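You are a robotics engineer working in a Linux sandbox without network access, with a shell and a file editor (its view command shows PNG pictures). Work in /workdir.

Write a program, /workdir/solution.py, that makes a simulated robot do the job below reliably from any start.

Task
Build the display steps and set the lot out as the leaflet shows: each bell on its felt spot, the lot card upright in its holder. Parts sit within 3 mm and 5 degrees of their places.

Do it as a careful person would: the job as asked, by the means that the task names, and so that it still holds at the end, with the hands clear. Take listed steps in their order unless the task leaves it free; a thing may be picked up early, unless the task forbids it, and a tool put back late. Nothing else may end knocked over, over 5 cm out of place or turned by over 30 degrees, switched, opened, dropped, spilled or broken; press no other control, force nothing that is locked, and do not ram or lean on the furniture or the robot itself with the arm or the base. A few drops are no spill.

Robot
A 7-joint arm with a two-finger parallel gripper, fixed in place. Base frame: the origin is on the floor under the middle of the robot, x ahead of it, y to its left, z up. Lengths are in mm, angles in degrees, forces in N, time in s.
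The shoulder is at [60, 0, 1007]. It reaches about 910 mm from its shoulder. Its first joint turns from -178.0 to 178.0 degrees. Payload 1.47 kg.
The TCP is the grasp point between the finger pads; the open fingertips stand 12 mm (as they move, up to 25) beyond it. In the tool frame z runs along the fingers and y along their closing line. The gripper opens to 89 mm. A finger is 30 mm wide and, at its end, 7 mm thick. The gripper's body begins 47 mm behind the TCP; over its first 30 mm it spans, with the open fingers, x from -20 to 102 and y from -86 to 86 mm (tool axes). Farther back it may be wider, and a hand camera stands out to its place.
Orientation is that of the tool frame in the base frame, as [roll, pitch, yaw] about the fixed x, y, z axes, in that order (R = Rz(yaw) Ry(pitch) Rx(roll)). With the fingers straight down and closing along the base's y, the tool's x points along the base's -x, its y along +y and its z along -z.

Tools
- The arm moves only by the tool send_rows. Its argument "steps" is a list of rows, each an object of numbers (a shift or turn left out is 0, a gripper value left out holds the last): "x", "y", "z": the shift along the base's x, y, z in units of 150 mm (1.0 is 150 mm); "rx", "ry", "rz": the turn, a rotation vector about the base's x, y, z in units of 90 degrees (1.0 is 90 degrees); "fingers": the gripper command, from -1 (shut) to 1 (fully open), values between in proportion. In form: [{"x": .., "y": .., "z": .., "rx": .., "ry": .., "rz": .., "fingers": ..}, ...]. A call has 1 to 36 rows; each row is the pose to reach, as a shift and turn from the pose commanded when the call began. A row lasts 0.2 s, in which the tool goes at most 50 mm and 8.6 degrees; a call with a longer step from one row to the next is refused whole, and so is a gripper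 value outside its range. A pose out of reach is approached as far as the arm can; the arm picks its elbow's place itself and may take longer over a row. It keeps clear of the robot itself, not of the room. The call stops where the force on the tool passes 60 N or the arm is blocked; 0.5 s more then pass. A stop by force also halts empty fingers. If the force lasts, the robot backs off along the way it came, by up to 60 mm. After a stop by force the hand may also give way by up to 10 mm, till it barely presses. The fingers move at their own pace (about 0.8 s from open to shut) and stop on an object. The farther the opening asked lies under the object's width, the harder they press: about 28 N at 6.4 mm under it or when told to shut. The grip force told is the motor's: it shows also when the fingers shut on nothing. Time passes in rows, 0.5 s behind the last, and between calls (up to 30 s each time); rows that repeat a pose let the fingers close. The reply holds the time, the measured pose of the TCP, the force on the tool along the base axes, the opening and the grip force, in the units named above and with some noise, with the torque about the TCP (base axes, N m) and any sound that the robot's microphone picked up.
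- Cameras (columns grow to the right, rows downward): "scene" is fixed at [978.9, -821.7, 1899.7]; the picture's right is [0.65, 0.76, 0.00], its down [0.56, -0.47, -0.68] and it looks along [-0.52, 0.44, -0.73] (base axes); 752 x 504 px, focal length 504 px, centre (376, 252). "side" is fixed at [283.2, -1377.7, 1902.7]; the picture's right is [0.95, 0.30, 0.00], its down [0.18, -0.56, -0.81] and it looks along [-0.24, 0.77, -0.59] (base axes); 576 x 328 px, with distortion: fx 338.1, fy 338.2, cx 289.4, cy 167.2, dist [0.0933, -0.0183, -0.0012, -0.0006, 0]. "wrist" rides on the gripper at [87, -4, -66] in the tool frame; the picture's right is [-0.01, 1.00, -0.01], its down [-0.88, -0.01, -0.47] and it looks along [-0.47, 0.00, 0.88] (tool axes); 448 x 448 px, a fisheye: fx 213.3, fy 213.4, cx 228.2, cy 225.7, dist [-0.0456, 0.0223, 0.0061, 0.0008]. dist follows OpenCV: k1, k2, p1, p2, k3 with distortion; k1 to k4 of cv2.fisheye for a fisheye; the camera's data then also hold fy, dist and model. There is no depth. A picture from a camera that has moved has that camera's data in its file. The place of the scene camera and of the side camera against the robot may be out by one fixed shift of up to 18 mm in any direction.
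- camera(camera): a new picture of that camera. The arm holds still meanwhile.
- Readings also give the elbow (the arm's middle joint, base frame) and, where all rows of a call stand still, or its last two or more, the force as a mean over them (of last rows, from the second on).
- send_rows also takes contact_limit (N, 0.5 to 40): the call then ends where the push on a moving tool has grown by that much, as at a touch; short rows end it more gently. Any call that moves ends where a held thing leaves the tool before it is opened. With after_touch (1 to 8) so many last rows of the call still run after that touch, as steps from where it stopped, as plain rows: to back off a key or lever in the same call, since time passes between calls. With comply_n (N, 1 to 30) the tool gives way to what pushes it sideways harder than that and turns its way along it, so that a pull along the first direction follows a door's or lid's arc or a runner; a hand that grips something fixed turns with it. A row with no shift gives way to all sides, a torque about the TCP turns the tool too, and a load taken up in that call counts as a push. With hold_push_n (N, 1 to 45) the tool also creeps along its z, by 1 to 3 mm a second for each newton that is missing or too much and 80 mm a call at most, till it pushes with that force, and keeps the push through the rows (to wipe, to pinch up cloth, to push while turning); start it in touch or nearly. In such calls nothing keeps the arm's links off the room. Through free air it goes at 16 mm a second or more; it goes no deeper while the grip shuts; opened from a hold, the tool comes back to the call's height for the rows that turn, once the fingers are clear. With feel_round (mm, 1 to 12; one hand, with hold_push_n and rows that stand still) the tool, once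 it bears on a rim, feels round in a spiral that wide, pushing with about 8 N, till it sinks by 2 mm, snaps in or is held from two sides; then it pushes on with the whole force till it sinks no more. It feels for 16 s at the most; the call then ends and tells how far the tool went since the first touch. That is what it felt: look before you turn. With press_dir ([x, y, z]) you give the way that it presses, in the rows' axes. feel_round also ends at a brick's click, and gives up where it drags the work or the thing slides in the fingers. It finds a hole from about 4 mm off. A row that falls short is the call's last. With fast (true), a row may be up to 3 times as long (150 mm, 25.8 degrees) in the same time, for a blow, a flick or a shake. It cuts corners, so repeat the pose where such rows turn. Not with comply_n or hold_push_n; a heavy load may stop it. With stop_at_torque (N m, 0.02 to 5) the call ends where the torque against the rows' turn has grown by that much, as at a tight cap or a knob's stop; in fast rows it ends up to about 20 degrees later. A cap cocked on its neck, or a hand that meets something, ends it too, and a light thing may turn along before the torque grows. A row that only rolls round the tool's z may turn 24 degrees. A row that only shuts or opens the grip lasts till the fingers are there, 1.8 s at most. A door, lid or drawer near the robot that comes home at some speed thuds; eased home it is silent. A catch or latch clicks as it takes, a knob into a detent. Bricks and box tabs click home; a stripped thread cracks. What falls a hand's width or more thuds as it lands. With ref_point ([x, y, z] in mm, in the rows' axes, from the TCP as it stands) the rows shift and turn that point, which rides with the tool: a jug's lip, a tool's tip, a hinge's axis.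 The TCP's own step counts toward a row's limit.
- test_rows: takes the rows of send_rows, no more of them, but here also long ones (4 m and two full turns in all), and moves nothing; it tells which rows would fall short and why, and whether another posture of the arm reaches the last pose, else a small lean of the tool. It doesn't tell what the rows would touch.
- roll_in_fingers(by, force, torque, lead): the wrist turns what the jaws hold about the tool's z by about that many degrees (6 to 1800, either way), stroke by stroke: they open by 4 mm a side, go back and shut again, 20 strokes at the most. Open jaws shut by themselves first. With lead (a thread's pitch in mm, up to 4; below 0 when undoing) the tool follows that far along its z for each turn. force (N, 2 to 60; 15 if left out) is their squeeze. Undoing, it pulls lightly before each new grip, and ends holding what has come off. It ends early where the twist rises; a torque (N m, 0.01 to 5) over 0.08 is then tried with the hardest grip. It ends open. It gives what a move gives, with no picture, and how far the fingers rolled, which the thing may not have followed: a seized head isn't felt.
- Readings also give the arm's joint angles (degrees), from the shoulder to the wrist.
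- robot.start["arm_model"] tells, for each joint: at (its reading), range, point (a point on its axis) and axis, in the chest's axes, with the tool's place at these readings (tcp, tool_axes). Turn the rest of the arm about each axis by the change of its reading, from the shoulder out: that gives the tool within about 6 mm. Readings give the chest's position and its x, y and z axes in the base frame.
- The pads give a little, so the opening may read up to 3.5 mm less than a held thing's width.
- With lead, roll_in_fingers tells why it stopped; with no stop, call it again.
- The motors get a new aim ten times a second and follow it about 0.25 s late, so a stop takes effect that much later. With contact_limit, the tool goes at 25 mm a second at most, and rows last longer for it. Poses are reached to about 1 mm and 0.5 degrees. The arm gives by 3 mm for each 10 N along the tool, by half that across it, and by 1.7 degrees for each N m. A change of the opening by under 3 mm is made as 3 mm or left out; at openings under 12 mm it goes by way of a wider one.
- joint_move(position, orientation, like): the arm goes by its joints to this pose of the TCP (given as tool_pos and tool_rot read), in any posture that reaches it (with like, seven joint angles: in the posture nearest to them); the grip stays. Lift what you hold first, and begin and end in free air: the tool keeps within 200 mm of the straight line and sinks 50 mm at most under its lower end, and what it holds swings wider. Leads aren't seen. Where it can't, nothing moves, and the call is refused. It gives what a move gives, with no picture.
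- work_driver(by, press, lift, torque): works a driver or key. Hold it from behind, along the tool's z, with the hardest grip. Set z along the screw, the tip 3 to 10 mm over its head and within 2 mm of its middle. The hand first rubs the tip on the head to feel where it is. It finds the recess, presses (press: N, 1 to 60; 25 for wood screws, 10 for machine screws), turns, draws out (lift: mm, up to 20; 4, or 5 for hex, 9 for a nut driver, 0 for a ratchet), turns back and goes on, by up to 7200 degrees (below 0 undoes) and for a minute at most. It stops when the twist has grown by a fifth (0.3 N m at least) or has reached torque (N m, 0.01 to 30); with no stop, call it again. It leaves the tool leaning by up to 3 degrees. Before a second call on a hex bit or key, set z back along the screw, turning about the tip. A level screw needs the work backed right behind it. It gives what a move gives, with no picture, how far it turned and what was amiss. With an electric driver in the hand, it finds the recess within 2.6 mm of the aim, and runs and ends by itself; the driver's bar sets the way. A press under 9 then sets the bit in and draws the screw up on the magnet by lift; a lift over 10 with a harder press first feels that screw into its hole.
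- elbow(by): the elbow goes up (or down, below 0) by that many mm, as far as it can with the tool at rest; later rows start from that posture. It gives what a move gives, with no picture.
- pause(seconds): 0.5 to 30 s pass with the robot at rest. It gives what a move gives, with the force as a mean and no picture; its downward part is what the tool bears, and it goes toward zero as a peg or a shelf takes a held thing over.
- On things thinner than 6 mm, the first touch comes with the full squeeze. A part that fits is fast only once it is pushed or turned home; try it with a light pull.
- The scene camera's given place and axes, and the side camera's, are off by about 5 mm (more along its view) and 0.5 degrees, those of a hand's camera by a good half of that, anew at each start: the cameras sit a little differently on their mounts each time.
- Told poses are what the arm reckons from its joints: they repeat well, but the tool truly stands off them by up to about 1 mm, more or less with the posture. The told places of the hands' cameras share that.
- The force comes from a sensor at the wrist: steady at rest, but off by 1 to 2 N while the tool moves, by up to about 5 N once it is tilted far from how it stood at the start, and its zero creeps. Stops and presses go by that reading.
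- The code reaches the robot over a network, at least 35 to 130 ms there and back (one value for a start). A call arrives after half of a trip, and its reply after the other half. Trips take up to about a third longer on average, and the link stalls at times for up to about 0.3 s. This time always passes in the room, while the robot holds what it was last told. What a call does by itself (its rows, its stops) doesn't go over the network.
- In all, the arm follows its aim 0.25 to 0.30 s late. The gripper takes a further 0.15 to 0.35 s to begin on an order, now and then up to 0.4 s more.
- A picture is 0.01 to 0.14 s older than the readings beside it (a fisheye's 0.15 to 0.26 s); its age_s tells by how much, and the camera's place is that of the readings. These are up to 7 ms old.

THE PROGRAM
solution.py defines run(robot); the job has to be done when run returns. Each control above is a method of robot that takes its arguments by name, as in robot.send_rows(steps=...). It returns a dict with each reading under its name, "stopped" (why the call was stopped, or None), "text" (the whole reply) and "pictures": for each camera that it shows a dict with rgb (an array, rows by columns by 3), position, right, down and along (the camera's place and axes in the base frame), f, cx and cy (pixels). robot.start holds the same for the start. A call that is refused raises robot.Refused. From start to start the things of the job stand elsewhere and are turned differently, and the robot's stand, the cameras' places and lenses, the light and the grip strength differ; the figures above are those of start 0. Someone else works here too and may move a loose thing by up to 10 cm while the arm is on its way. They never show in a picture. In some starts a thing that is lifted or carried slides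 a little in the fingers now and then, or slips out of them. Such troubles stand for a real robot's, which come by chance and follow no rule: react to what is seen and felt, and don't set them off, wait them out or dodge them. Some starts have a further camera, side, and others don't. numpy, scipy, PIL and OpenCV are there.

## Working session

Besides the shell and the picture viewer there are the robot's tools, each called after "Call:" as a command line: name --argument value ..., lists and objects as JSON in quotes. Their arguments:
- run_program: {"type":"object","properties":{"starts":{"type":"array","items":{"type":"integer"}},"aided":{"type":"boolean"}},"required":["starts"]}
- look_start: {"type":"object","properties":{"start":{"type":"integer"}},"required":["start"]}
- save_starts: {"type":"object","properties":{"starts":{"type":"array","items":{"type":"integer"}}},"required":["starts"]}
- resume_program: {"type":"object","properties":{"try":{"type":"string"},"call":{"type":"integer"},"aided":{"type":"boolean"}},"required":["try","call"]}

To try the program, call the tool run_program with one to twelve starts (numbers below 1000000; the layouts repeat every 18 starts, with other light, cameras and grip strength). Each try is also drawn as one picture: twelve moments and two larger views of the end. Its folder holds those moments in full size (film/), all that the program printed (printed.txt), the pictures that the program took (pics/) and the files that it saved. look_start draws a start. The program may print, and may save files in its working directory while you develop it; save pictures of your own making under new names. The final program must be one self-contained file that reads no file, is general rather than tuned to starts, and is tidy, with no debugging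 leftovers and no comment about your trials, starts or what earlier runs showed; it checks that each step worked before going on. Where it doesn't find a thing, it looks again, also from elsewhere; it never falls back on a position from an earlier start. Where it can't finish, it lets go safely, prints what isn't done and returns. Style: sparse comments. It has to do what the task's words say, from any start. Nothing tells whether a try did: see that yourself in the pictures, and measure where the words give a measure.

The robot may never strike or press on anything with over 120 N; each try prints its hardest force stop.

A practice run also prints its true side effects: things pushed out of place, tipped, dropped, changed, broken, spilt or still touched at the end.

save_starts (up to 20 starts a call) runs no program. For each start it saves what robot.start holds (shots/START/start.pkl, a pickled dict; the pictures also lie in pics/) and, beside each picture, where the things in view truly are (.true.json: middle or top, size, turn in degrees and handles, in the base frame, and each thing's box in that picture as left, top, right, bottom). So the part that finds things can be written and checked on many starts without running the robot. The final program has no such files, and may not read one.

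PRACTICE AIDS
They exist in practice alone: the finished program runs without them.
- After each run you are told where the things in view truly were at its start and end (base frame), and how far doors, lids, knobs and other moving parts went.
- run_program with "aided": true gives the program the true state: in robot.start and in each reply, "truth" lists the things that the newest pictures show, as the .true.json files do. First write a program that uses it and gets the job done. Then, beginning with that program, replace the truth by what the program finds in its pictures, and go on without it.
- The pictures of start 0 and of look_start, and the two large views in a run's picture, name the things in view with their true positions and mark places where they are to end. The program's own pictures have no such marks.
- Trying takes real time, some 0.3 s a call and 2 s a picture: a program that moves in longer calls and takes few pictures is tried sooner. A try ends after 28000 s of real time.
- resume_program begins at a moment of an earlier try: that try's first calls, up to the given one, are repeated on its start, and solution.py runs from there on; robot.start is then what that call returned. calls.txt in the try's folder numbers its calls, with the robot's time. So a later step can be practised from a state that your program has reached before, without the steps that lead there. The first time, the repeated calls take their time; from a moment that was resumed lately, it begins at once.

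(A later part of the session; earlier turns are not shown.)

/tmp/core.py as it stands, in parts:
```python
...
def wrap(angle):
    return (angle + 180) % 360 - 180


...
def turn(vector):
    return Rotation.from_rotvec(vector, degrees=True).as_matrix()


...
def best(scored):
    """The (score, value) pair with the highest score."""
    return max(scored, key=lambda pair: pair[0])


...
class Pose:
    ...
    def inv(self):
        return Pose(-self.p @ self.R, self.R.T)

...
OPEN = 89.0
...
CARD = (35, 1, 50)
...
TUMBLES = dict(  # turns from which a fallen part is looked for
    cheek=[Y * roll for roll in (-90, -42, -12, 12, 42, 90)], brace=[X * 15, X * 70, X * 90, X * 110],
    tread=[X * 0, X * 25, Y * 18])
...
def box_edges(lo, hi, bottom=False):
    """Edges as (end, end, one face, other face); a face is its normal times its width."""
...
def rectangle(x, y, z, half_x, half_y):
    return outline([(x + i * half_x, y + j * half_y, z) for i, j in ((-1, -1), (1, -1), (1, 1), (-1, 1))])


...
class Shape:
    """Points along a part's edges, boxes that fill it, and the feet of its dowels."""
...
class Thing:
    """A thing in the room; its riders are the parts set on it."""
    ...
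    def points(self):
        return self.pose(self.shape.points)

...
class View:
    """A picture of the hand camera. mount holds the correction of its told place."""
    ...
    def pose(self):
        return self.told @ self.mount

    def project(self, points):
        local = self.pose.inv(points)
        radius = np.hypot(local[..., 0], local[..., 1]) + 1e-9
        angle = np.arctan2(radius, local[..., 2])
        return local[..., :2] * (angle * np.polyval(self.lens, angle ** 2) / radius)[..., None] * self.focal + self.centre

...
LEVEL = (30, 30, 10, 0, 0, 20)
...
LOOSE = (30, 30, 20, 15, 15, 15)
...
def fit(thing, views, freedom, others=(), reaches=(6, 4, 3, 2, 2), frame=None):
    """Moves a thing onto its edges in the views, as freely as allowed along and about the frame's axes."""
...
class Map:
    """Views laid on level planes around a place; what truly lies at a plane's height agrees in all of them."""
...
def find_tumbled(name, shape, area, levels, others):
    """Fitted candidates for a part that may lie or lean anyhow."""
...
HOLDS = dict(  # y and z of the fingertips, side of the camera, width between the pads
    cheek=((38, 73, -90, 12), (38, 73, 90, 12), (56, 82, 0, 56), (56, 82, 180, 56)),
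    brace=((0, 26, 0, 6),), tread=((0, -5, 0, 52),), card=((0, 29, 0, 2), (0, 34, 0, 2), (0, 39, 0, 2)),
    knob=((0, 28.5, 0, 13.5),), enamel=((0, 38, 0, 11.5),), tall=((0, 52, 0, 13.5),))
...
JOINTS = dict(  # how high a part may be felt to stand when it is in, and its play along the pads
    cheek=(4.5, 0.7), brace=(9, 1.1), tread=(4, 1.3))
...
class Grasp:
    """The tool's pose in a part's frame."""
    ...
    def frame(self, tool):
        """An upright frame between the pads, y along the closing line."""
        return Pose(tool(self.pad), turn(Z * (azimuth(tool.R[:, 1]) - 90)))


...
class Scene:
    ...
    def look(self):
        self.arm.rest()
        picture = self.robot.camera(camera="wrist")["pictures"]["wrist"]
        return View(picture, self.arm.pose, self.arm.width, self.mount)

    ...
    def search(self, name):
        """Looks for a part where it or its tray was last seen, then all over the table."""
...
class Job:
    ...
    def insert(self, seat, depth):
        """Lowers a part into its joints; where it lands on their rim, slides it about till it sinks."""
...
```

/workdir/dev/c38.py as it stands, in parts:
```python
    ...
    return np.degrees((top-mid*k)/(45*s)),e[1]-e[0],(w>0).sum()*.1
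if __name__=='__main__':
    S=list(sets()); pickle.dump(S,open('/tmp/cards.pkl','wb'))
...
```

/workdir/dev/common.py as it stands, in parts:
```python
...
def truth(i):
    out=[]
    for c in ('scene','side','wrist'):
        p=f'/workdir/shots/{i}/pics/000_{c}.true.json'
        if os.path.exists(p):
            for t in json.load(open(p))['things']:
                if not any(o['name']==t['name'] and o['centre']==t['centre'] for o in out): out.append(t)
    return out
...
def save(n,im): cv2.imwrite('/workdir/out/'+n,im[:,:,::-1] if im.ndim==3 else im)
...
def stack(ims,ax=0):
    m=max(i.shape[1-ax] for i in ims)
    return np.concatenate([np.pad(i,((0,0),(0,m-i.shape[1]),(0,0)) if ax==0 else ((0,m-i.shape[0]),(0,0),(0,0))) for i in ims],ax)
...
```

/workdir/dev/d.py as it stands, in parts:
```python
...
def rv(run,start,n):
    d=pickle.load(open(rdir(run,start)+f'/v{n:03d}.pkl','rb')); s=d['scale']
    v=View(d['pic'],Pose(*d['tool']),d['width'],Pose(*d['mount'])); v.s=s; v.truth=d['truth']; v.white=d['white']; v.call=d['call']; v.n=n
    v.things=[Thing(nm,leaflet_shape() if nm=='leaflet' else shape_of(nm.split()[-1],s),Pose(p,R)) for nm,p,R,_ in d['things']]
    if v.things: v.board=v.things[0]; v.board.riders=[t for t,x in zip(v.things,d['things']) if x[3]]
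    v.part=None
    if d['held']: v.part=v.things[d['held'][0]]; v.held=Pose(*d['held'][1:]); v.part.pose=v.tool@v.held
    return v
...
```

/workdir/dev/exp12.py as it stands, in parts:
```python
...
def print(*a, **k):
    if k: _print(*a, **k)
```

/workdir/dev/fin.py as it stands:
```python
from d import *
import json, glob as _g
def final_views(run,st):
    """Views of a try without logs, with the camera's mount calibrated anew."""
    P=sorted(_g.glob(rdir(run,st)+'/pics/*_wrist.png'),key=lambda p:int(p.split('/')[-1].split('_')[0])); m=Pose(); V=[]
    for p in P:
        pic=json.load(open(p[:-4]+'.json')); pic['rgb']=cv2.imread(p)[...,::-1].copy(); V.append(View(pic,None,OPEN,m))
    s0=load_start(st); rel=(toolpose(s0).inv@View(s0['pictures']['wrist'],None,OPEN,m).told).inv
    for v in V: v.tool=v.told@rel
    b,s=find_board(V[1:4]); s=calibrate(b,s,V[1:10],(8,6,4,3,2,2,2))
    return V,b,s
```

View /workdir/out/a114.png

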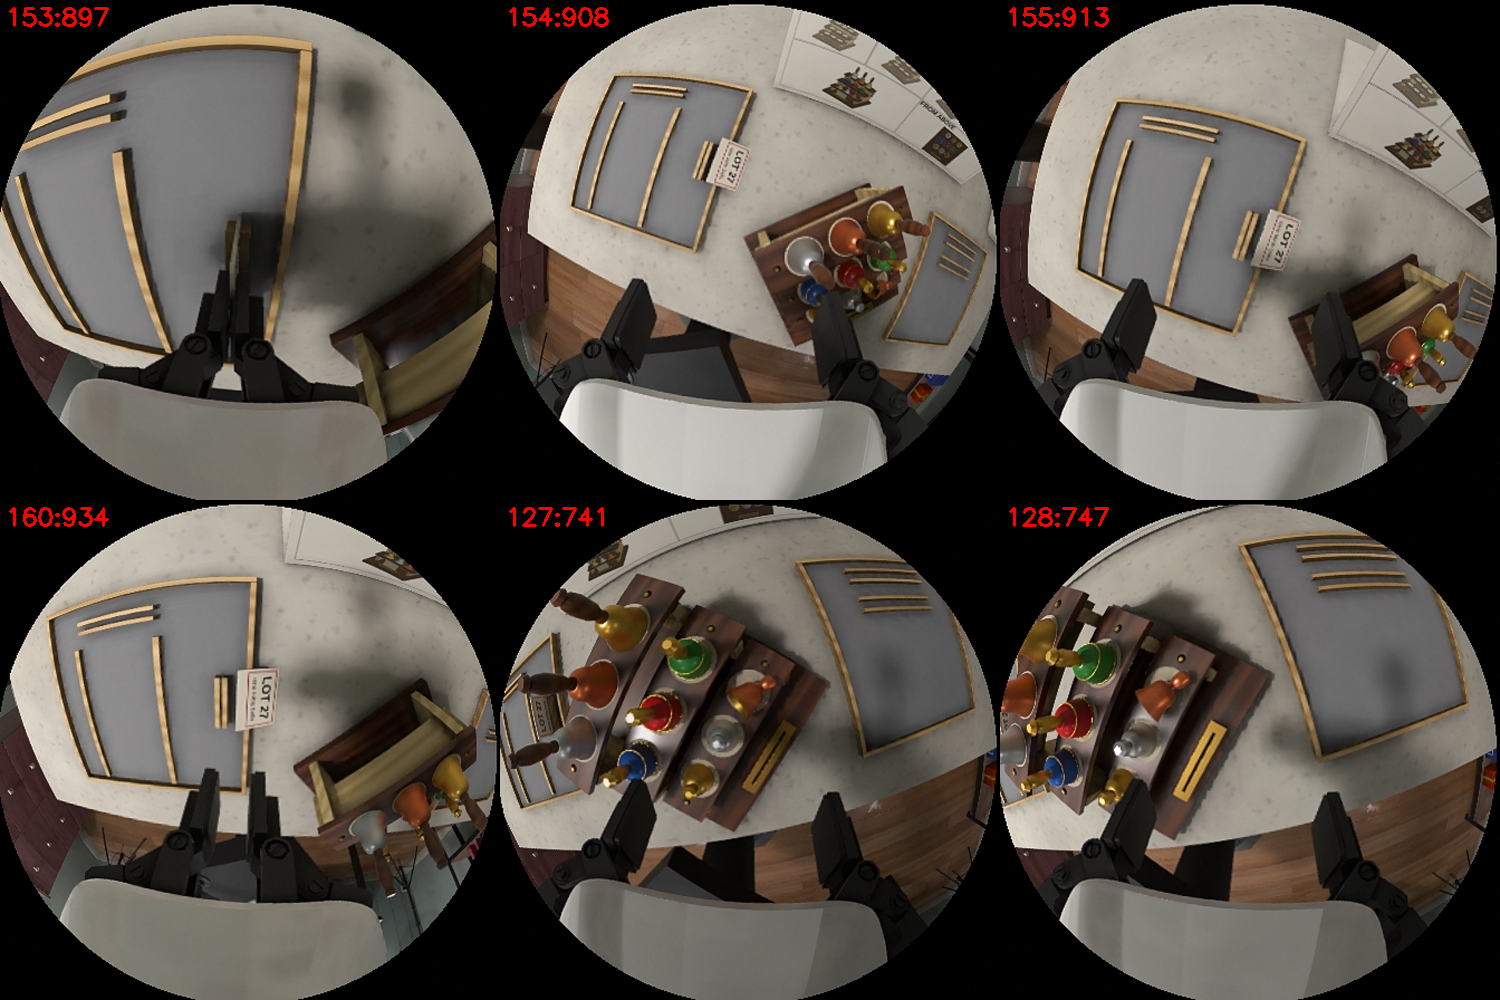

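View /workdir/out/a.png

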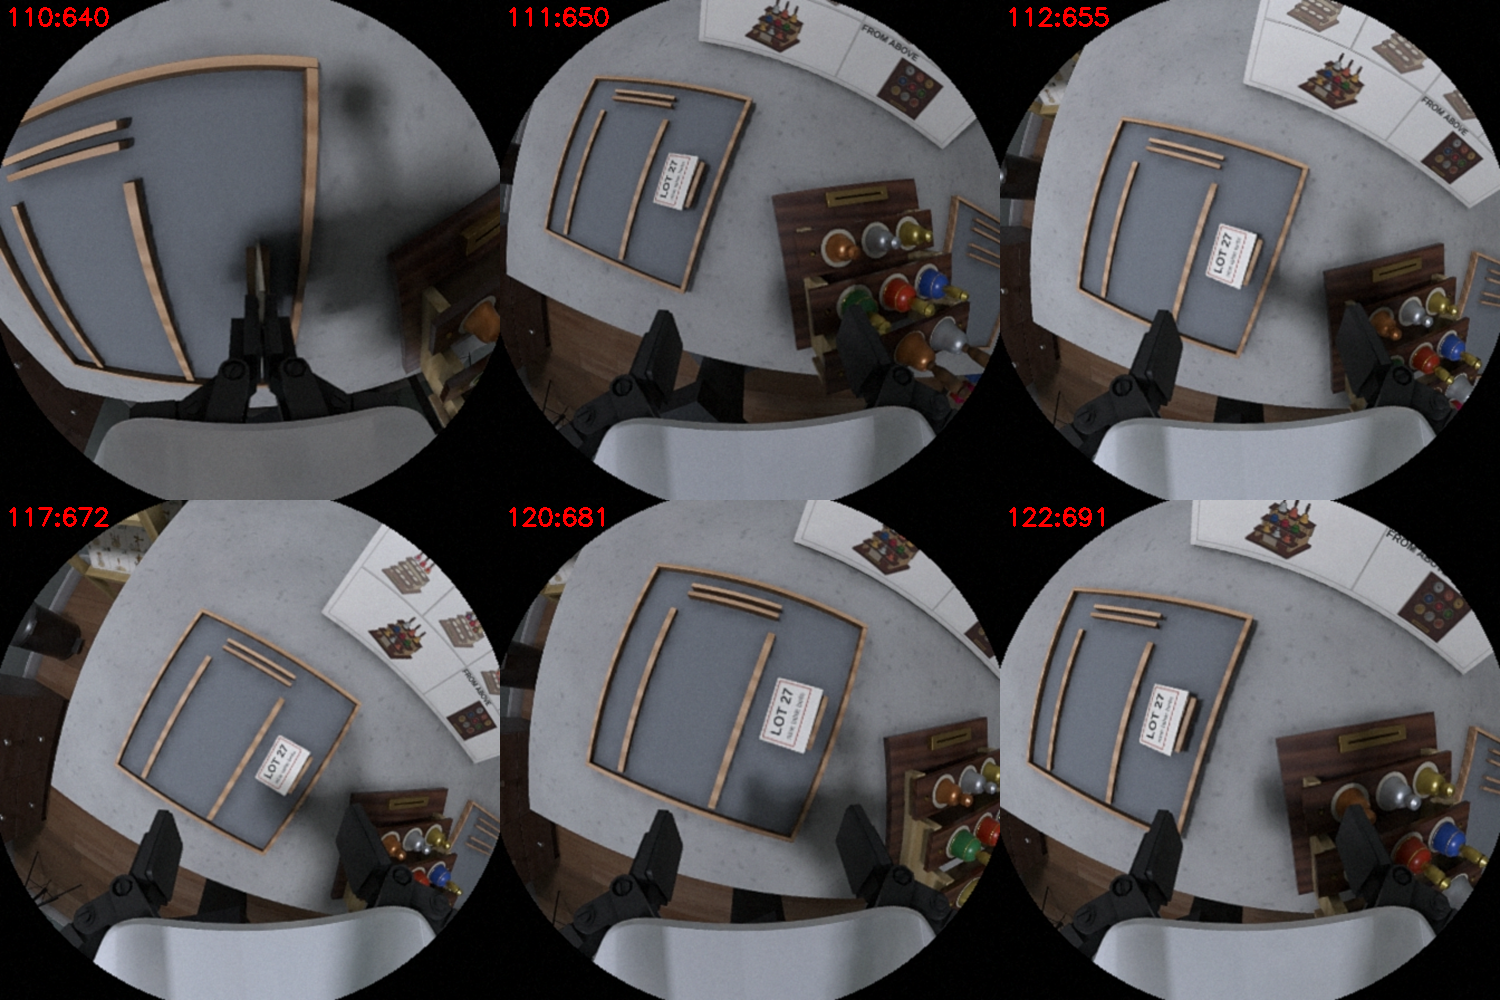

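```bash
cd /workdir; cat dev/restore.py dev/exp11.py build.sh; ls dev; cat dev/debug.py 2>/dev/null | head -90; for r in 017_start14 022_start63 025_start58 038_start104; do echo == $r; grep -n -i "slipped" runs/$r/log.txt | tail -2 | cut -c1-200; ls runs/$r/v*.pkl | wc -l; done
```

```text
def restore(robot, path):
    d = pickle.load(open(path, 'rb')); robot = _Spy(robot)
    if 'wrist' not in robot.start.get('pictures', {}): robot.start['pictures'] = robot.camera(camera='wrist')['pictures']
    st = pickle.load(open('/workdir/shots/0/start.pkl', 'rb'))
    r = robot.pause(seconds=0.5)
    for k, x in r.items():
        if k != 'pictures': robot.start[k] = x
    robot.start.setdefault('arm_model', st['arm_model'])
    job = Job(robot); sc = job.scene; s = sc.scale = d['scale']; sc.white = d['white']
    sc.mount.p, sc.mount.R = d['mount']
    sc.things = [Thing(n, leaflet_shape() if n == 'leaflet' else shape_of(n.split()[-1], s), Pose(p, R)) for n, p, R, _ in d['things']]
    sc.board = sc.things[0]; sc.board.riders = [t for t, x in zip(sc.things, d['things']) if x[3]]
    sc.plan = d.get('plan') or [[f'{f} {k}' for f in fs] for k, fs in ROWS]; sc.trays = d.get('trays', {})
    job.steps = job.list_steps()
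    for st in job.steps:
        for t in sc.board.riders:
            if t.name.split()[-1] == st.name.split()[-1] and np.linalg.norm(t.pose.p - sc.board.pose(st.seat.p)) < 9: st.part = t
    if d['held']: job.part = sc.things[d['held'][0]]; job.taken = job.held = Pose(*d['held'][1:])
    return job


_lift = Job.lift
def lift(self, limit):
    _lift(self, limit)
    if self.part.kind == 'brace' and not _STATE.get('dropped'):
        _STATE['dropped'] = True
        rng = np.random.default_rng(int(self.scene.board.pose.p[0] * 100))
        t = self.origin @ self.held.inv
        self.arm.move(t.turned(t.R[:, 0] * rng.uniform(-9, 9) + Z * rng.uniform(-6, 6), Z * 0) + (Z * rng.uniform(45, 90) + t.R[:, 1] * rng.uniform(-14, 14)))
        self.arm.grip(30); self.arm.rest(); self.arm.grip(0)
        raise Trouble('test drop')
Job.lift = lift
_carry = Job.carry_out
def carry(self, step):
    if step.name == 'tread': raise Trouble('the test ends here')
    _carry(self, step)
Job.carry_out = carry
def print(*a, **k):
    if not k: log('PRINT', *a); _print(str(a[0])[:70])
    else: _print(*a, **k)
#!/bin/sh
cd /workdir
cat src/[1-9]*.py > solution.py
[ "$1" = final ] || cat dev/debug.py $1 >> solution.py
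python3 -m py_compile solution.py
base0.py
c33.py
c34.py
c35.py
c36.py
c37.py
c38.py
c39.py
c40.py
c41.py
c42.py
c43.py
common.py
d.py
debug.py
drops.py
e1.py
ends.py
exp1.py
exp10.py
exp11.py
exp12.py
exp13.py
exp14.py
exp15.py
exp2.py
exp3.py
exp4.py
exp5.py
exp6.py
exp7.py
exp8.py
exp9.py
fin.py
forces.py
hops.py
lint.py
m34.py
mont.py
refb.py
refine.py
rep.py
restore.py
rp.py
slips.py
sub.py
t1.py
t10.py
t11.py
t12.py
t13.py
t14.py
t15.py
t16.py
t17.py
t18.py
t19.py
t2.py
t20.py
t21.py
t22.py
t23.py
t24.py
t25.py
t26.py
t27.py
t28.py
t29.py
t3.py
t30.py
t31.py
t32.py
t33.py
t34.py
t35.py
t36.py
t37.py
t38.py
t39.py
t4.py
t40.py
t41.py
t42.py
t43.py
t44.py
t45.py
t46.py
t47.py
t48.py
t5.py
t50.py
t51.py
t52.py
t53.py
t54.py
t55.py
t6.py
t7.py
t8.py
t9.py


# ---- dev only
import pickle, sys, time, traceback
np.set_printoptions(precision=2, suppress=True, linewidth=200)
_LOG = []; _STATE = {}
def log(*a):
    t = _STATE['arm'].reply.get('time_s', 0) if 'arm' in _STATE else 0
    with open('log.txt', 'a') as f:
        print('%6.1f c%d' % (t, _STATE.get('calls', 0)), *[('%.2f' % x if isinstance(x, float) else x) for x in a], file=f)
_look = Scene.look
def look(self):
    v = _look(self); n = _STATE['n'] = _STATE.get('n', -1) + 1; v.n = n; job = _STATE.get('job')
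    pickle.dump(dict(pic=_STATE['pic'], tool=(v.tool.p, v.tool.R), width=v.width, mount=(self.mount.p, self.mount.R), scale=getattr(self, 'scale', 1),
        things=[(t.name, t.pose.p, t.pose.R, t in self.board.riders) for t in self.things], truth=_STATE.get('truth'), white=getattr(self, 'white', None), plan=self.plan, trays=self.trays,
        held=job and job.part and (self.things.index(job.part), job.held.p, job.held.R), call=_STATE.get('calls')), open('v%03d.pkl' % n, 'wb'))
    return v
Scene.look = look
_confirm = Scene.confirm
def confirm(self, thing, views, *a, **k):
    b = thing.pose; r = _confirm(self, thing, views, *a, **k)
    log('  confirm v%d' % views[-1].n, thing.name, r, thing.support, thing.pose.p - b.p, wrap(thing.pose.yaw - b.yaw)); return r
Scene.confirm = confirm
_spot = Scene.spot
def spot(self, kind, area, *a, **k):
    n = len(self.things); r = _spot(self, kind, area, *a, **k)
    log('spot v%d' % area.views[-1].n, kind, *['%s %.2f %s %d' % (t.name, t.support, t.pose.p.round(), t.pose.tilt) + '*' * bool(t.askew) for t in self.things[n:]]); return r
Scene.spot = spot
_sight = Job.sight
def sight(self, *a, **k):
    p = self.part
    try: return _sight(self, *a, **k)
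    finally:
        f = self.grasp.frame(self.arm.pose); c = f.inv @ self.arm.pose @ self.held @ self.taken.inv @ self.arm.pose.inv @ f
        log('  held v%d' % _STATE['n'], p.name, p.support, c.p.round(1), turn_of(c.R).round(1), 'w', self.arm.width, 'lag', self.arm.lag[:2], 'SLID' * bool(c.p[2] < -2.2 or abs(turn_of(c.R)[1]) > 1.8))
Job.sight = sight
_take = Job.take
def take(self, part, grasp):
    r = _take(self, part, grasp)
    log('pick', part.name, 'w', self.arm.width - grasp.width, 'lean %.0f side %.0f' % (180 - grasp.pose.tilt, azimuth(grasp.pose.R[:, 0])), (self.arm.pose.inv @ part.pose @ grasp.pose).p.round(1))
    return r
Job.take = take
_move = Arm.move
def move(self, *goals, **k):
    r = _move(self, *goals, **k); job = _STATE['job']
    if 'contact_limit' in k and (job.part or not r): log('touch', job.part and job.part.name, (self.pose.p - goals[-1].p).round(1), 'free' * r)
    return r
Arm.move = move
_back = Job.put_back
def back(self):
    log('TEXT put back', self.part.name, 'parking' * bool(self.parking)); _back(self)
Job.put_back = back
_sits = Job.sits_well
def sits(self, step, views, close):
    r = _sits(self, step, views, close); e = (self.scene.board.pose @ step.seat).inv @ step.part.pose
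    log('sits%d' % len(views), step.name, r, step.part.support, e.p.round(1), e.tilt); return r
Job.sits_well = sits
_print = print
def print(*a, **k):
    _print(*a, **k)
    if not k: log('PRINT', *a)
_init = Job.__init__
def init(self, robot):
    _init(self, robot); _STATE['job'] = self; _STATE['arm'] = self.arm
Job.__init__ = init
class _Spy:
    def __init__(self, robot): self._r = robot
    def __getattr__(self, n):
        f = getattr(self._r, n)
        if n in ('start', 'Refused'): return f
        def g(**k):
            _STATE['calls'] = _STATE.get('calls', 0) + 1
            r = f(**k)
            if n == 'camera': _STATE['pic'] = r['pictures'].get('wrist'); _STATE['truth'] = r.get('truth')
            with open('replies.txt', 'a') as o: print(_STATE['calls'], n, {a: b for a, b in k.items() if a not in ('steps', 'like', 'position', 'orientation')}, ' | '.join(l for l in r['text'].splitlines() if not l.startswith(('chest', 'elbow'))), file=o)
            if r['stopped'] and 'contact_limit' not in k: log('STOPPED', r['stopped'])
            for l in r['text'].splitlines():
                if 'sound' in l or 'heard' in l or 'out of reach' in l: log('TEXT', l[:150])
            return r
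        return g
_run = run
def run(robot):
    t0 = time.process_time(); _STATE.clear()
    try: _run(_Spy(robot))
    except Exception: log(traceback.format_exc()); print(traceback.format_exc()[-400:])
    log('cpu', time.process_time() - t0)
== 017_start14
23: 796.8 c89 PRINT Setting the card: the part slipped out of the fingers.
27
== 022_start63
0
== 025_start58
124: 627.8 c392 PRINT Setting the tread: the part slipped out of the fingers.
255:1109.9 c752 PRINT Setting the card: the part slipped out of the fingers.
320
== 038_start104
211: 758.3 c566 PRINT Setting the nickel knob: the part slipped out of the fingers.
242: 905.3 c670 PRINT Setting the card: the part slipped out of the fingers.
168grep: runs/022_start63/log.txt: No such file or directory
ls: cannot access 'runs/022_start63/v*.pkl': No such file or directory
```

```bash
cd /workdir; sed -n 18,30p runs/017_start14/log.txt | cut -c1-150; sed -n 252,260p runs/025_start58/log.txt| cut -c1-150; sed -n 238,247p runs/038_start104/log.txt| cut -c1-150; python3 - <<'E'
import json,glob
P=sorted(glob.glob(f'/workdir/runs/022_start63/pics/*_wrist.json'),key=lambda p:int(p.split('/')[-1].split('_')[0]))
for i,p in enumerate(P):
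    if 100<i<130:
        j=json.load(open(p)); print(i,[round(x) for x in j['position']],end=' | ')
E
cat dev/common.py
```

```text
 775.6 c72 spot v11 card card 0.88 [324. 435. 736.] 0
 785.1 c78   confirm v12 card True 0.87 [-0.42 -0.21  0.01] -0.60
 787.7 c81   confirm v13 card True 0.85 [ 0.08 -0.02  0.01] 0.05
 795.5 c88 pick card w -0.05 lean 0 side 0 [ 0.1  0.3 -0.2]
 795.5 c89 STOPPED stopped in row 4: the held thing left the tool; the commanded pose is now the measured one
 796.8 c89 PRINT Setting the card: the part slipped out of the fingers.
 818.1 c108 spot v17 card card 0.82 [324. 436. 736.] 0
 826.1 c114   confirm v18 card True 0.94 [ 0.31 -0.17  0.  ] -0.58
 828.6 c117   confirm v19 card True 0.86 [-0.1  -0.19  0.  ] 0.21
 836.2 c124 pick card w -0.05 lean 0 side 0 [-0.5  0.2  0.2]
 843.8 c130   confirm v21 board True 0.80 [ 0.08  0.37 -0.07] 0.12
 843.8 c130   held v21 card 0.70 [-0.  -0.2 -0. ] [-0.  -0.   0.1] w 1.90 lag [-0.22  0.15] 
 849.7 c134   confirm v22 board True 0.76 [-0.18 -0.53 -0.01] 0.00
1096.5 c741   confirm v138 card True 0.69 [ 0.85 -1.31  0.  ] -2.12
1105.4 c749 pick card w 0.09 lean 25 side 0 [-0.4  1.6 -0.3]
1108.5 c752 STOPPED stopped in row 5: the held thing left the tool; the commanded pose is now the measured one
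1109.9 c752 PRINT Setting the card: the part slipped out of the fingers.
1128.9 c770 spot v142 card
1141.7 c780 spot v145 card card 0.58 [424. 459. 745.] 0
1149.2 c784   confirm v146 card True 0.48 [0.77 0.55 0.  ] 0.51
1151.8 c787   confirm v147 card False 0.37 [0. 0. 0.] 0.00
1151.8 c787 PRINT Setting the card: the card is not where it was.
 891.3 c657   confirm v120 card True 0.81 [-0.37  0.57 -0.  ] -0.32
 893.9 c660   confirm v121 card True 0.85 [ 0.15  0.01 -0.01] 0.06
 901.9 c667 pick card w 0.05 lean 0 side 0 [-0.1 -0.4  0.3]
 904.6 c670 STOPPED stopped in row 1: the held thing left the tool; the commanded pose is now the measured one
 905.3 c670 PRINT Setting the card: the part slipped out of the fingers.
 925.9 c689 spot v125 card
 939.0 c699 spot v128 card
 951.6 c709 spot v131 card
 968.7 c722 spot v134 card
 968.7 c722 PRINT Setting the card: the card was not found.
101 [616, 50, 1075] | 102 [616, 50, 920] | 103 [616, 50, 960] | 104 [617, 51, 960] | 105 [706, -57, 967] | 106 [705, -57, 902] | 107 [651, 85, 1075] | 108 [651, 84, 920] | 109 [651, 84, 958] | 110 [337, 341, 1011] | 111 [328, 456, 1010] | 112 [224, 408, 1010] | 113 [468, 448, 967] | 114 [469, 449, 902] | 115 [468, 449, 857] | 116 [434, 290, 1010] | 117 [452, 404, 1011] | 118 [339, 382, 1010] | 119 [560, -1, 1197] | 120 [494, 249, 1197] | 121 [310, 431, 1197] | 122 [361, 408, 1040] | 123 [258, 456, 1041] | 124 [259, 363, 1040] | 125 [373, 417, 970] | 126 [371, 320, 970] | 127 [467, 324, 1016] | 128 [462, 455, 966] | 129 [455, 464, 902] | import numpy as np, cv2, json, pickle, glob, os
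def load_start(i): return pickle.load(open(f'/workdir/shots/{i}/start.pkl','rb'))
def truth(i):
    out=[]
    for c in ('scene','side','wrist'):
        p=f'/workdir/shots/{i}/pics/000_{c}.true.json'
        if os.path.exists(p):
            for t in json.load(open(p))['things']:
                if not any(o['name']==t['name'] and o['centre']==t['centre'] for o in out): out.append(t)
    return out
def loadpic(p):
    d=json.load(open(p.replace('.png','.json')))
    for k in ('position','right','down','along','dist'):
        if k in d: d[k]=np.array(d[k],float)
    d['rgb']=cv2.imread(p)[:,:,::-1].copy()
    return d
def project(pic,P):
    P=np.asarray(P,float); d=P-pic['position']
    x,y,z=d@pic['right'],d@pic['down'],d@pic['along']
    m=pic.get('model')
    if m=='fisheye':
        r=np.hypot(x,y)+1e-9; th=np.arctan2(r,z); k=pic['dist']; t2=th*th
        td=th*(1+t2*(k[0]+t2*(k[1]+t2*(k[2]+t2*k[3])))); a,b=x/r*td,y/r*td
    else:
        a,b=x/z,y/z
        if m=='radial':
            k=pic['dist']; r2=a*a+b*b; g=1+r2*(k[0]+r2*(k[1]+r2*k[4]))
            a,b=a*g+2*k[2]*a*b+k[3]*(r2+2*a*a), b*g+k[2]*(r2+2*b*b)+2*k[3]*a*b
    return np.stack([pic['cx']+pic['f']*a,pic['cy']+pic.get('fy',pic['f'])*b],-1)
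def rect(pic,o,u,v,w,h,s=1.0):
    a,b=np.meshgrid((np.arange(int(w*s))+.5)/s-w/2,(np.arange(int(h*s))+.5)/s-h/2)
    P=np.array(o,float)+a[...,None]*np.array(u,float)+b[...,None]*np.array(v,float)
    q=project(pic,P).astype(np.float32)
    return cv2.remap(pic['rgb'],q[...,0],q[...,1],cv2.INTER_CUBIC)
def save(n,im): cv2.imwrite('/workdir/out/'+n,im[:,:,::-1] if im.ndim==3 else im)
def grid(ims,c):
    ims=list(ims)
    while len(ims)%c: ims.append(np.zeros_like(ims[0]))
    return np.vstack([np.hstack(ims[i:i+c]) for i in range(0,len(ims),c)])
def ray(pic,uv):
    uv=np.asarray(uv,float)
    a=(uv[...,0]-pic['cx'])/pic['f']; b=(uv[...,1]-pic['cy'])/pic.get('fy',pic['f'])
    if pic.get('model')=='fisheye':
        td=np.hypot(a,b)+1e-12; th=td.copy(); k=pic['dist']
        for _ in range(12):
            t2=th*th; th=td/(1+t2*(k[0]+t2*(k[1]+t2*(k[2]+t2*k[3]))))
        x,y,z=a/td*np.sin(th),b/td*np.sin(th),np.cos(th)
    else: x,y,z=a,b,np.ones_like(a)
    d=x[...,None]*pic['right']+y[...,None]*pic['down']+z[...,None]*pic['along']
    return d/np.linalg.norm(d,axis=-1,keepdims=True)
def onz(pic,uv,z):
    d=ray(pic,uv); return pic['position']+d*((z-pic['position'][2])/d[...,2])[...,None]
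def tri(obs):
    A=np.zeros((3,3));b=np.zeros(3)
    for pic,uv in obs:
        d=ray(pic,uv);M=np.eye(3)-np.outer(d,d);A+=M;b+=M@pic['position']
    return np.linalg.solve(A,b)
np.set_printoptions(precision=2,suppress=True,linewidth=160)
def gridded(pic,o,u,v,x0,x1,y0,y1,s=5,step=10,gain=1.4):
    u=np.array(u,float);v=np.array(v,float)
    im=rect(pic,np.array(o,float)+u*(x0+x1)/2+v*(y0+y1)/2,u,-v,x1-x0,y1-y0,s)
    im=np.clip(255*(im/255.)**(1/gain),0,255).astype(np.uint8); g=im.copy()
    for x in range(-(-x0//step)*step,x1+1,step):
        X=int((x-x0)*s); cv2.line(g,(X,0),(X,g.shape[0]),(0,255,255),1)
    for y in range(-(-y0//step)*step,y1+1,step):
        Y=int((y1-y)*s); cv2.line(g,(0,Y),(g.shape[1],Y),(0,255,255),1)
    im=cv2.addWeighted(im,.8,g,.2,0)
    for x in range(-(-x0//step)*step,x1+1,step): cv2.putText(im,str(x),(int((x-x0)*s)-8,10),0,.33,(255,255,0),1)
    for y in range(-(-y0//step)*step,y1+1,step): cv2.putText(im,str(y),(0,int((y1-y)*s)+3),0,.33,(255,255,0),1)
    return im
def axes(yaw,s=1):
    c,n=np.cos(np.radians(yaw)),np.sin(np.radians(yaw)); return s*np.array([c,n,0]),s*np.array([-n,c,0]),s*np.array([0,0,1.])
def stack(ims,ax=0):
    m=max(i.shape[1-ax] for i in ims)
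    return np.concatenate([np.pad(i,((0,0),(0,m-i.shape[1]),(0,0)) if ax==0 else ((0,m-i.shape[0]),(0,0),(0,0))) for i in ims],ax)
def runpics(r,cam='wrist'):
    return [loadpic(f) for f in sorted(glob.glob(f'/workdir/runs/{r:03d}_*/pics/*{cam}.png'),key=lambda f:int(os.path.basename(f).split('_')[0]))]
```

```bash
cd /workdir/dev; cat > c44.py <<'E'
from fin import *
import sys
C={}
def pack(vs): return [dict(rgb=v.rgb.astype(np.uint8),told=(v.told.p,v.told.R),focal=v.focal,centre=v.centre,lens=v.lens,tool=(v.tool.p,v.tool.R),mount=(v.mount.p,v.mount.R)) for v in vs]
for run,st,k,idx in((22,63,115,(116,117,118,125,126,127)),(39,107,110,(111,112,113,120,121,122)),(39,114,153,(154,155,156,160,161))):
    V,b,s=final_views(run,st); g=Grasp('card',HOLDS['card'][0],0,s); rack=V[k].tool@g.pose.inv
    rack=Pose([*rack.p[:2],b.pose.p[2]-9.6*s],turn(Z*rack.yaw)); C[st]=dict(views=pack([V[i] for i in idx]),rack=(rack.p,rack.R),s=s,board=(b.pose.p,b.pose.R))
for run,st,k,idx in((25,58,139,(140,141,142,146,147)),(38,104,122,(123,124,125,132,133,134))):
    v=rv(run,st,k); c=[t for t in v.things if t.name=='card'][0]; V=[rv(run,st,i) for i in idx]
    C[st]=dict(views=pack(V),rack=(c.pose.p,c.pose.R),s=v.s,board=(v.board.pose.p,v.board.pose.R))
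pickle.dump(C,open('/workdir/out/lying.pkl','wb'))
E
python3 c44.py; cat > ly.py <<'E'
from d import *
def unpack(L):
    out=[]
    for d in L:
        v=View.__new__(View); v.rgb=d['rgb'].astype(np.float32); v.smooth=cv2.GaussianBlur(v.rgb,(0,0),.7); v.told=Pose(*d['told']); v.tool=Pose(*d['tool']); v.mount=Pose(*d['mount'])
        v.focal,v.centre,v.lens,v.width=d['focal'],d['centre'],d['lens'],OPEN; out.append(v)
    return out
LY={k:(unpack(c['views']),Pose(*c['rack']),c['s'],Pose(*c['board'])) for k,c in pickle.load(open('/workdir/out/lying.pkl','rb')).items()}
def top(v,frame,x0,x1,y0,y1,z=0,k=3,step=10):
    xs=np.arange(x0,x1,1/k); ys=np.arange(y1,y0,-1/k); G=np.stack([*np.meshgrid(xs,ys),np.full((len(ys),len(xs)),z)],-1)
    px=v.project(frame(G.reshape(-1,3))).reshape(len(ys),len(xs),2).astype(np.float32)
    im=cv2.remap(v.rgb.astype(np.uint8),px[...,0],px[...,1],cv2.INTER_CUBIC); g=im.copy()
    if step:
        for x in range(-(-x0//step)*step,x1,step): cv2.line(g,(int((x-x0)*k),0),(int((x-x0)*k),9999),(0,255,255) if x else (255,0,0),1)
        for y in range(-(-y0//step)*step,y1,step): cv2.line(g,(0,int((y1-y)*k)),(9999,int((y1-y)*k)),(0,255,255) if y else (255,0,0),1)
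    return cv2.addWeighted(im,.8,g,.2,0)
if __name__=='__main__':
    ims=[]
    for st,(V,rack,s,b) in LY.items():
        print(st,s)
        for v in (V[0],V[2],V[3]):
            im=top(v,rack,-50,50,-80,70,8); cv2.putText(im,'%d %s'%(st,rack.inv(v.pose.p).round()),(2,14),0,.45,(255,255,0),1); ims.append(im)
    save('a.png',np.hstack([np.vstack(ims[i:i+3]) for i in range(0,15,3)]))
E
python3 ly.py
```

```text
63 0.9230103556200209
107 0.9430158308227043
114 0.9349961342072182
58 0.9526398346320384
104 0.9745886795697778
```

View /workdir/out/a.png

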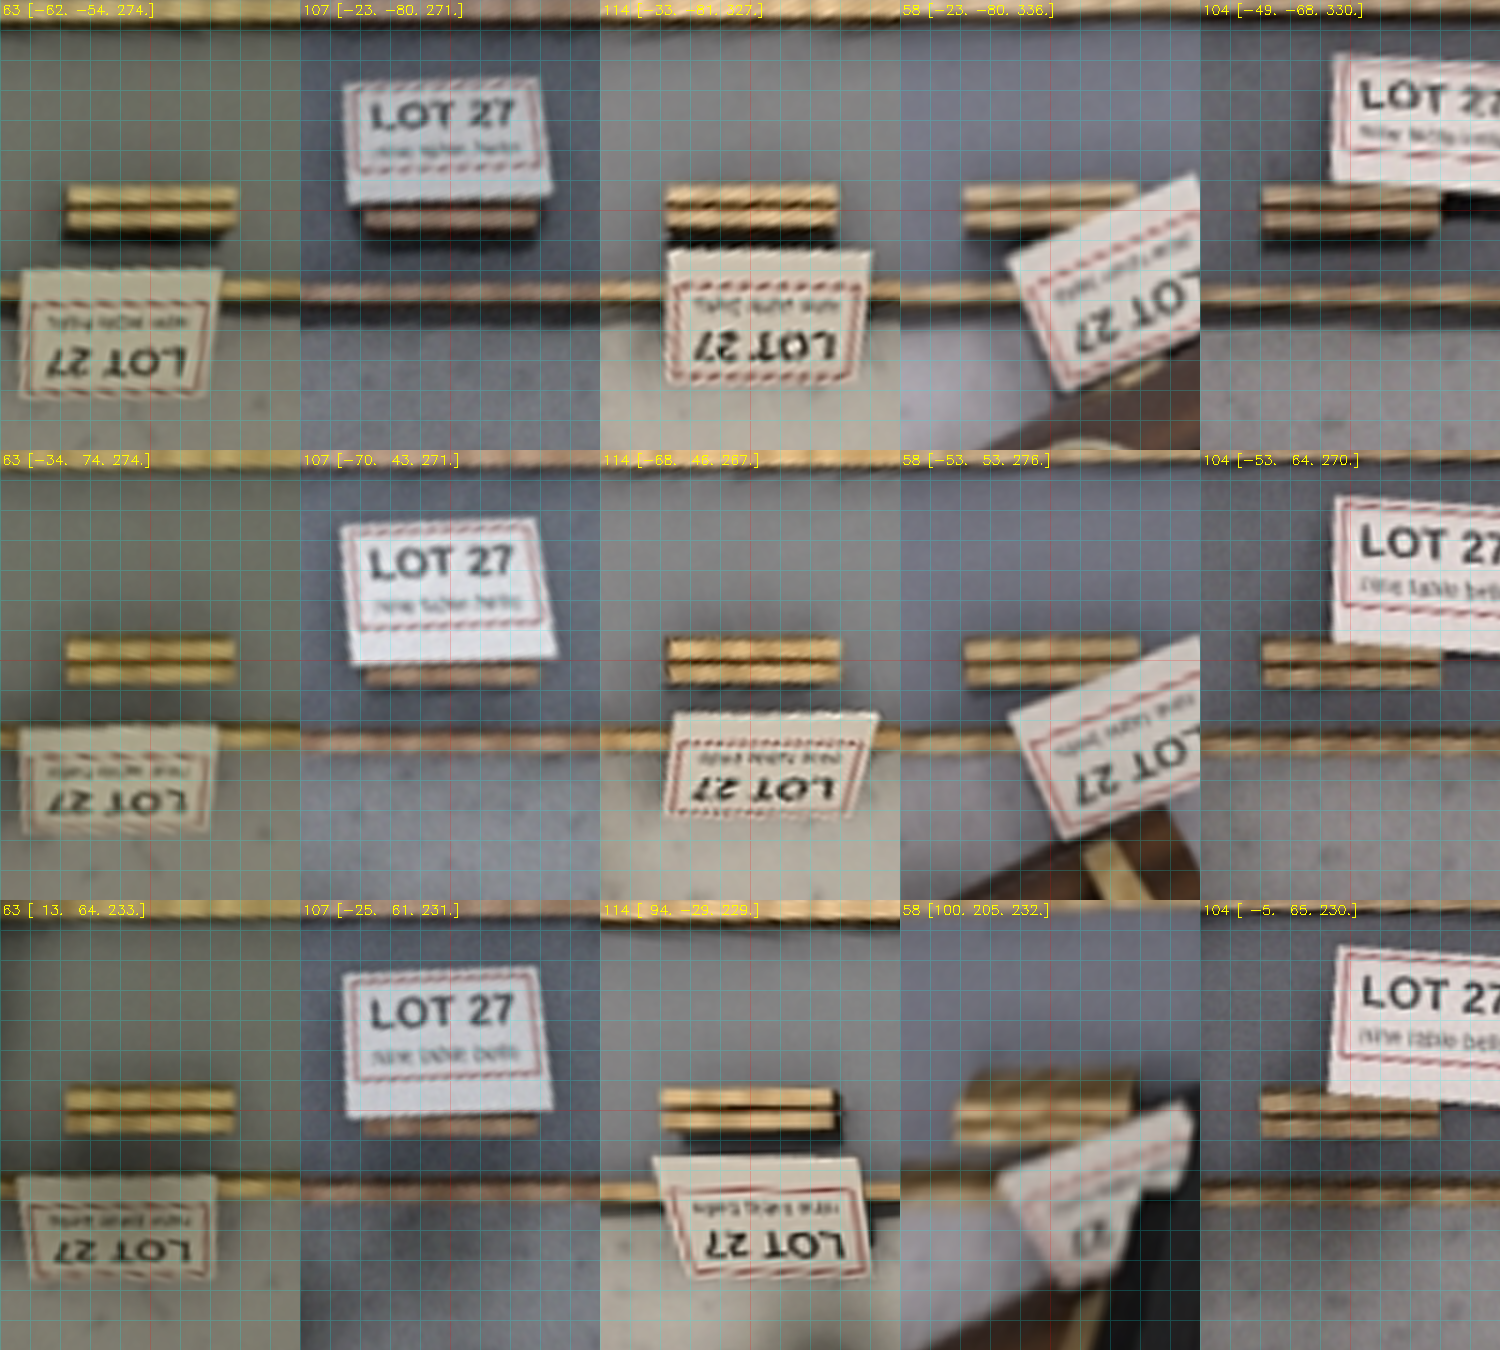

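```bash
cd /workdir/dev; cat > c45.py <<'E'
from ly import *
for st,(V,rack,s,b) in LY.items():
    V=V[:3] if st in(114,58) else V
    x,y,z=CARD; box=((-x,-y,0),(x,y,z)); sh=Shape(box_edges(*box,True),[box],s)
    TUMBLES['card']=[X*110]
    lv=b.p[2]+np.array([-9.6,-16,0])*s; t0=time.time()
    F=sorted(find_tumbled('card',sh,Map(V[:3],rack.p,260,2.5),lv,[]),key=lambda t:-t.support)
    print(st,[(round(t.support,2),rack.inv(t.points.mean(0)).round()) for t in F],time.time()-t0)
    c=F[0]; 
    for vv in (V[:3],V):
        fit(c,vv,LOOSE,(),(3,2,2),Pose(c.points.mean(0)))
        print('   corners',rack.inv(c.pose(np.array([(-x,0,0),(x,0,0),(x,0,z),(-x,0,z)])*s)).round(1).tolist(),round(c.pose.tilt))
    R=[]
    for h in (8,12,16,20):
        t=Thing('x',Shape(rectangle(0,0,0,30,8),[((-30,-8,-9),(30,8,0))],s,1.5),rack+Z*h); R.append((fit(t,V,LEVEL,[c],(3,2,2)),rack.inv(t.pose.p).round(1)))
    print('   rack',best(R))
    R=[]
    for h in (4,8,12,16):
        t=Thing('x',Shape(rectangle(0,0,0,90,2.5)[::2],[((-90,-2.5,-9),(90,2.5,0))],s,1.5),rack@Pose((0,-27,h))); R.append((fit(t,V,(0,9,9,0,0,3),[c],(3,2,2),t.pose),rack.inv(t.pose.p).round(1)))
    print('   rim',best(R)); R=[]
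    for h in (4,8,12,16):
        t=Thing('x',Shape(rectangle(0,0,0,70,4)[::2],[((-90,-2.5,-9),(90,2.5,0))],s,1.5),rack@Pose((0,68,h))); R.append((fit(t,V,(0,9,9,0,0,3),[c],(3,2,2),t.pose),rack.inv(t.pose.p).round(1)))
    print('   rib',best(R),'board',rack.inv(b.p).round(),round(wrap(b.yaw-rack.yaw)))
E
python3 c45.py; python3 - <<'E'
import sys; sys.path.insert(0,'/workdir/dev')
from common import *
for i in (107,114):
    print([ (t['name'],t['centre'],t['size']) for t in truth(i) if 'bell' not in t['name'] and 'tread' not in t['name']])
E
```

```text
63 [(np.float64(0.76), array([-11., -40.,   2.])), (np.float64(0.71), array([-93., 200.,   7.])), (np.float64(0.7), array([-93., 199.,   8.]))] 3.6939327716827393
   corners [[-43.0, -21.1, 14.9], [21.6, -20.4, 13.7], [21.5, -59.0, -11.5], [-43.0, -59.7, -10.4]] 123
   corners [[-43.1, -20.9, 14.2], [21.5, -20.3, 14.4], [21.9, -59.1, -10.6], [-42.7, -59.7, -10.7]] 123
   rack (np.float64(0.7335782650405442), array([-0. ,  0.7, 10. ]))
   rim (np.float64(0.8613369977932432), array([ -0. , -26.1,   8.5]))
   rib (np.float64(0.944833382900452), array([ 0. , 68.2,  6.4])) board [-146. -216.    9.] -12
107 [(np.float64(0.9), array([-2., 24.,  9.])), (np.float64(0.73), array([-95., 203.,   7.])), (np.float64(0.73), array([-95., 208.,   6.]))] 3.7708752155303955
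   corners [[32.0, 2.8, 16.2], [-33.9, 0.4, 16.4], [-35.6, 45.1, 1.5], [30.3, 47.5, 1.3]] 108
   corners [[32.1, 2.8, 15.9], [-33.9, 0.4, 16.5], [-35.6, 45.0, 1.5], [30.4, 47.4, 0.9]] 109
   rack (np.float64(0.9239282985519218), array([-0.4,  0.8, 12.5]))
   rim (np.float64(0.8788052065750359), array([  0. , -27.5,   9. ]))
   rib (np.float64(0.9509849639079057), array([-0. , 68.9,  6.4])) board [ -20. -236.    9.] 120
114 [(np.float64(0.75), array([-94., 201.,   9.])), (np.float64(0.74), array([-95., 200.,  10.]))] 4.0240583419799805
   corners [[-63.8, 174.1, 11.7], [-128.6, 179.6, 4.0], [-125.1, 226.0, 8.2], [-60.3, 220.5, 15.9]] 85
   corners [[-63.7, 174.3, 11.4], [-128.6, 179.5, 4.0], [-125.3, 226.0, 8.2], [-60.5, 220.7, 15.6]] 85
   rack (np.float64(0.7264789755068335), array([ 0.4,  0.8, 10.5]))
   rim (np.float64(0.7373684036890471), array([ -0. , -26.6,   8.9]))
   rib (np.float64(0.9572843211331455), array([ 0. , 68.8,  6.7])) board [ -86. -235.    9.] -46
58 [(np.float64(0.91), array([ 25., -25.,  12.])), (np.float64(0.91), array([ 25., -25.,  12.])), (np.float64(0.73), array([-100.,  208.,    7.])), (np.float64(0.72), array([-100.,  202.,    9.])), (np.float64(0.66), array([  99., -206.,    6.]))] 3.6433608531951904
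   corners [[-14.9, -17.4, 13.5], [45.8, 9.8, 17.6], [65.5, -33.1, 11.3], [4.7, -60.4, 7.3]] 98
   corners [[-14.9, -17.4, 13.6], [45.8, 9.8, 17.6], [65.5, -33.1, 11.3], [4.7, -60.3, 7.3]] 98
   rack (np.float64(0.7773654173305178), array([-0.4,  0.2, 12.2]))
   rim (np.float64(0.8469786280067373), array([ -0. , -26.9,   9.7]))
   rib (np.float64(0.9457790773783616), array([-0.1, 70.2,  7.2])) board [  -7. -188.    9.] 29
104 [(np.float64(0.92), array([28., 29.,  8.])), (np.float64(0.92), array([28., 29.,  8.])), (np.float64(0.75), array([-98., 210.,   7.])), (np.float64(0.74), array([-98., 210.,   7.]))] 3.6198108196258545
   corners [[60.4, 3.5, 15.8], [-7.6, 8.6, 15.8], [-4.2, 54.9, 0.9], [63.9, 49.8, 0.9]] 108
   corners [[60.5, 3.4, 16.0], [-7.5, 8.5, 16.3], [-4.2, 54.7, 1.2], [63.9, 49.6, 0.9]] 108
   rack (np.float64(0.8165121867616938), array([-0.3,  0.7, 12.9]))
   rim (np.float64(0.8823329215922229), array([  0. , -28.4,   9.8]))
   rib (np.float64(0.9340487395997978), array([-0. , 71. ,  6.8])) board [ -30. -208.    9.] 83
[('display board', [483.0, 278.0, 747.0], [212.0, 204.0, 25.0]), ('stepped cheek', [736.0, 116.0, 796.0], [11.0, 159.0, 112.0]), ('stepped cheek', [768.0, 148.0, 796.0], [11.0, 159.0, 112.0]), ('slotted brace', [360.0, 634.0, 763.0], [189.0, 6.0, 46.0])]
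[('display board', [373.0, 304.0, 745.0], [210.0, 203.0, 24.0]), ('stepped cheek', [672.0, 220.0, 794.0], [11.0, 158.0, 112.0]), ('stepped cheek', [695.0, 259.0, 794.0], [11.0, 158.0, 112.0]), ('slotted brace', [179.0, 654.0, 761.0], [188.0, 6.0, 46.0])]
```

```bash
cd /workdir/dev; cat sub.py; cat > c46.py <<'E'
from ly import *
ims=[]
for st in (107,104):
    V,rack,s,b=LY[st]
    x,y,z=CARD; box=((-x,-y,0),(x,y,z)); sh=Shape(box_edges(*box,True),[box],s)
    c=Thing('card',sh,rack@Pose((-1,1.6,16) if st==107 else (26,6,16),turn(Z*(2 if st==107 else -4))@turn(X*-108)))
    fit(c,V,LOOSE,(),(3,2,2),Pose(c.points.mean(0)))
    f=c.pose@Pose((0,-1,0),turn(X*90)*s)
    ims.append(np.mean([top(v,f,-40,40,-5,55,0,8,5) for v in V],0).astype(np.uint8))
save('a.png',np.hstack(ims))
E
python3 c46.py
cat > exp16.py <<'E'


_carry = Job.carry_out
def carry(self, step):
    if step.name not in JOINTS:
        self.scene.search('card'); self.scene.look(); raise SystemError('the test ends here')
    _carry(self, step)
Job.carry_out = carry
E
cd ..; ./build.sh dev/exp16.py
```

```text
def sub(p,*pairs):
    p='/workdir/'+p; s=open(p).read()
    for a,b in pairs:
        assert a in s,(p,a)
        s=s.replace(a,b)
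    open(p,'w').write(s)
def between(p,a,b,new):
    p='/workdir/'+p; s=open(p).read(); i=s.index(a); j=s.index(b,i) if b else len(s)
    open(p,'w').write(s[:i]+new+s[j:])
```

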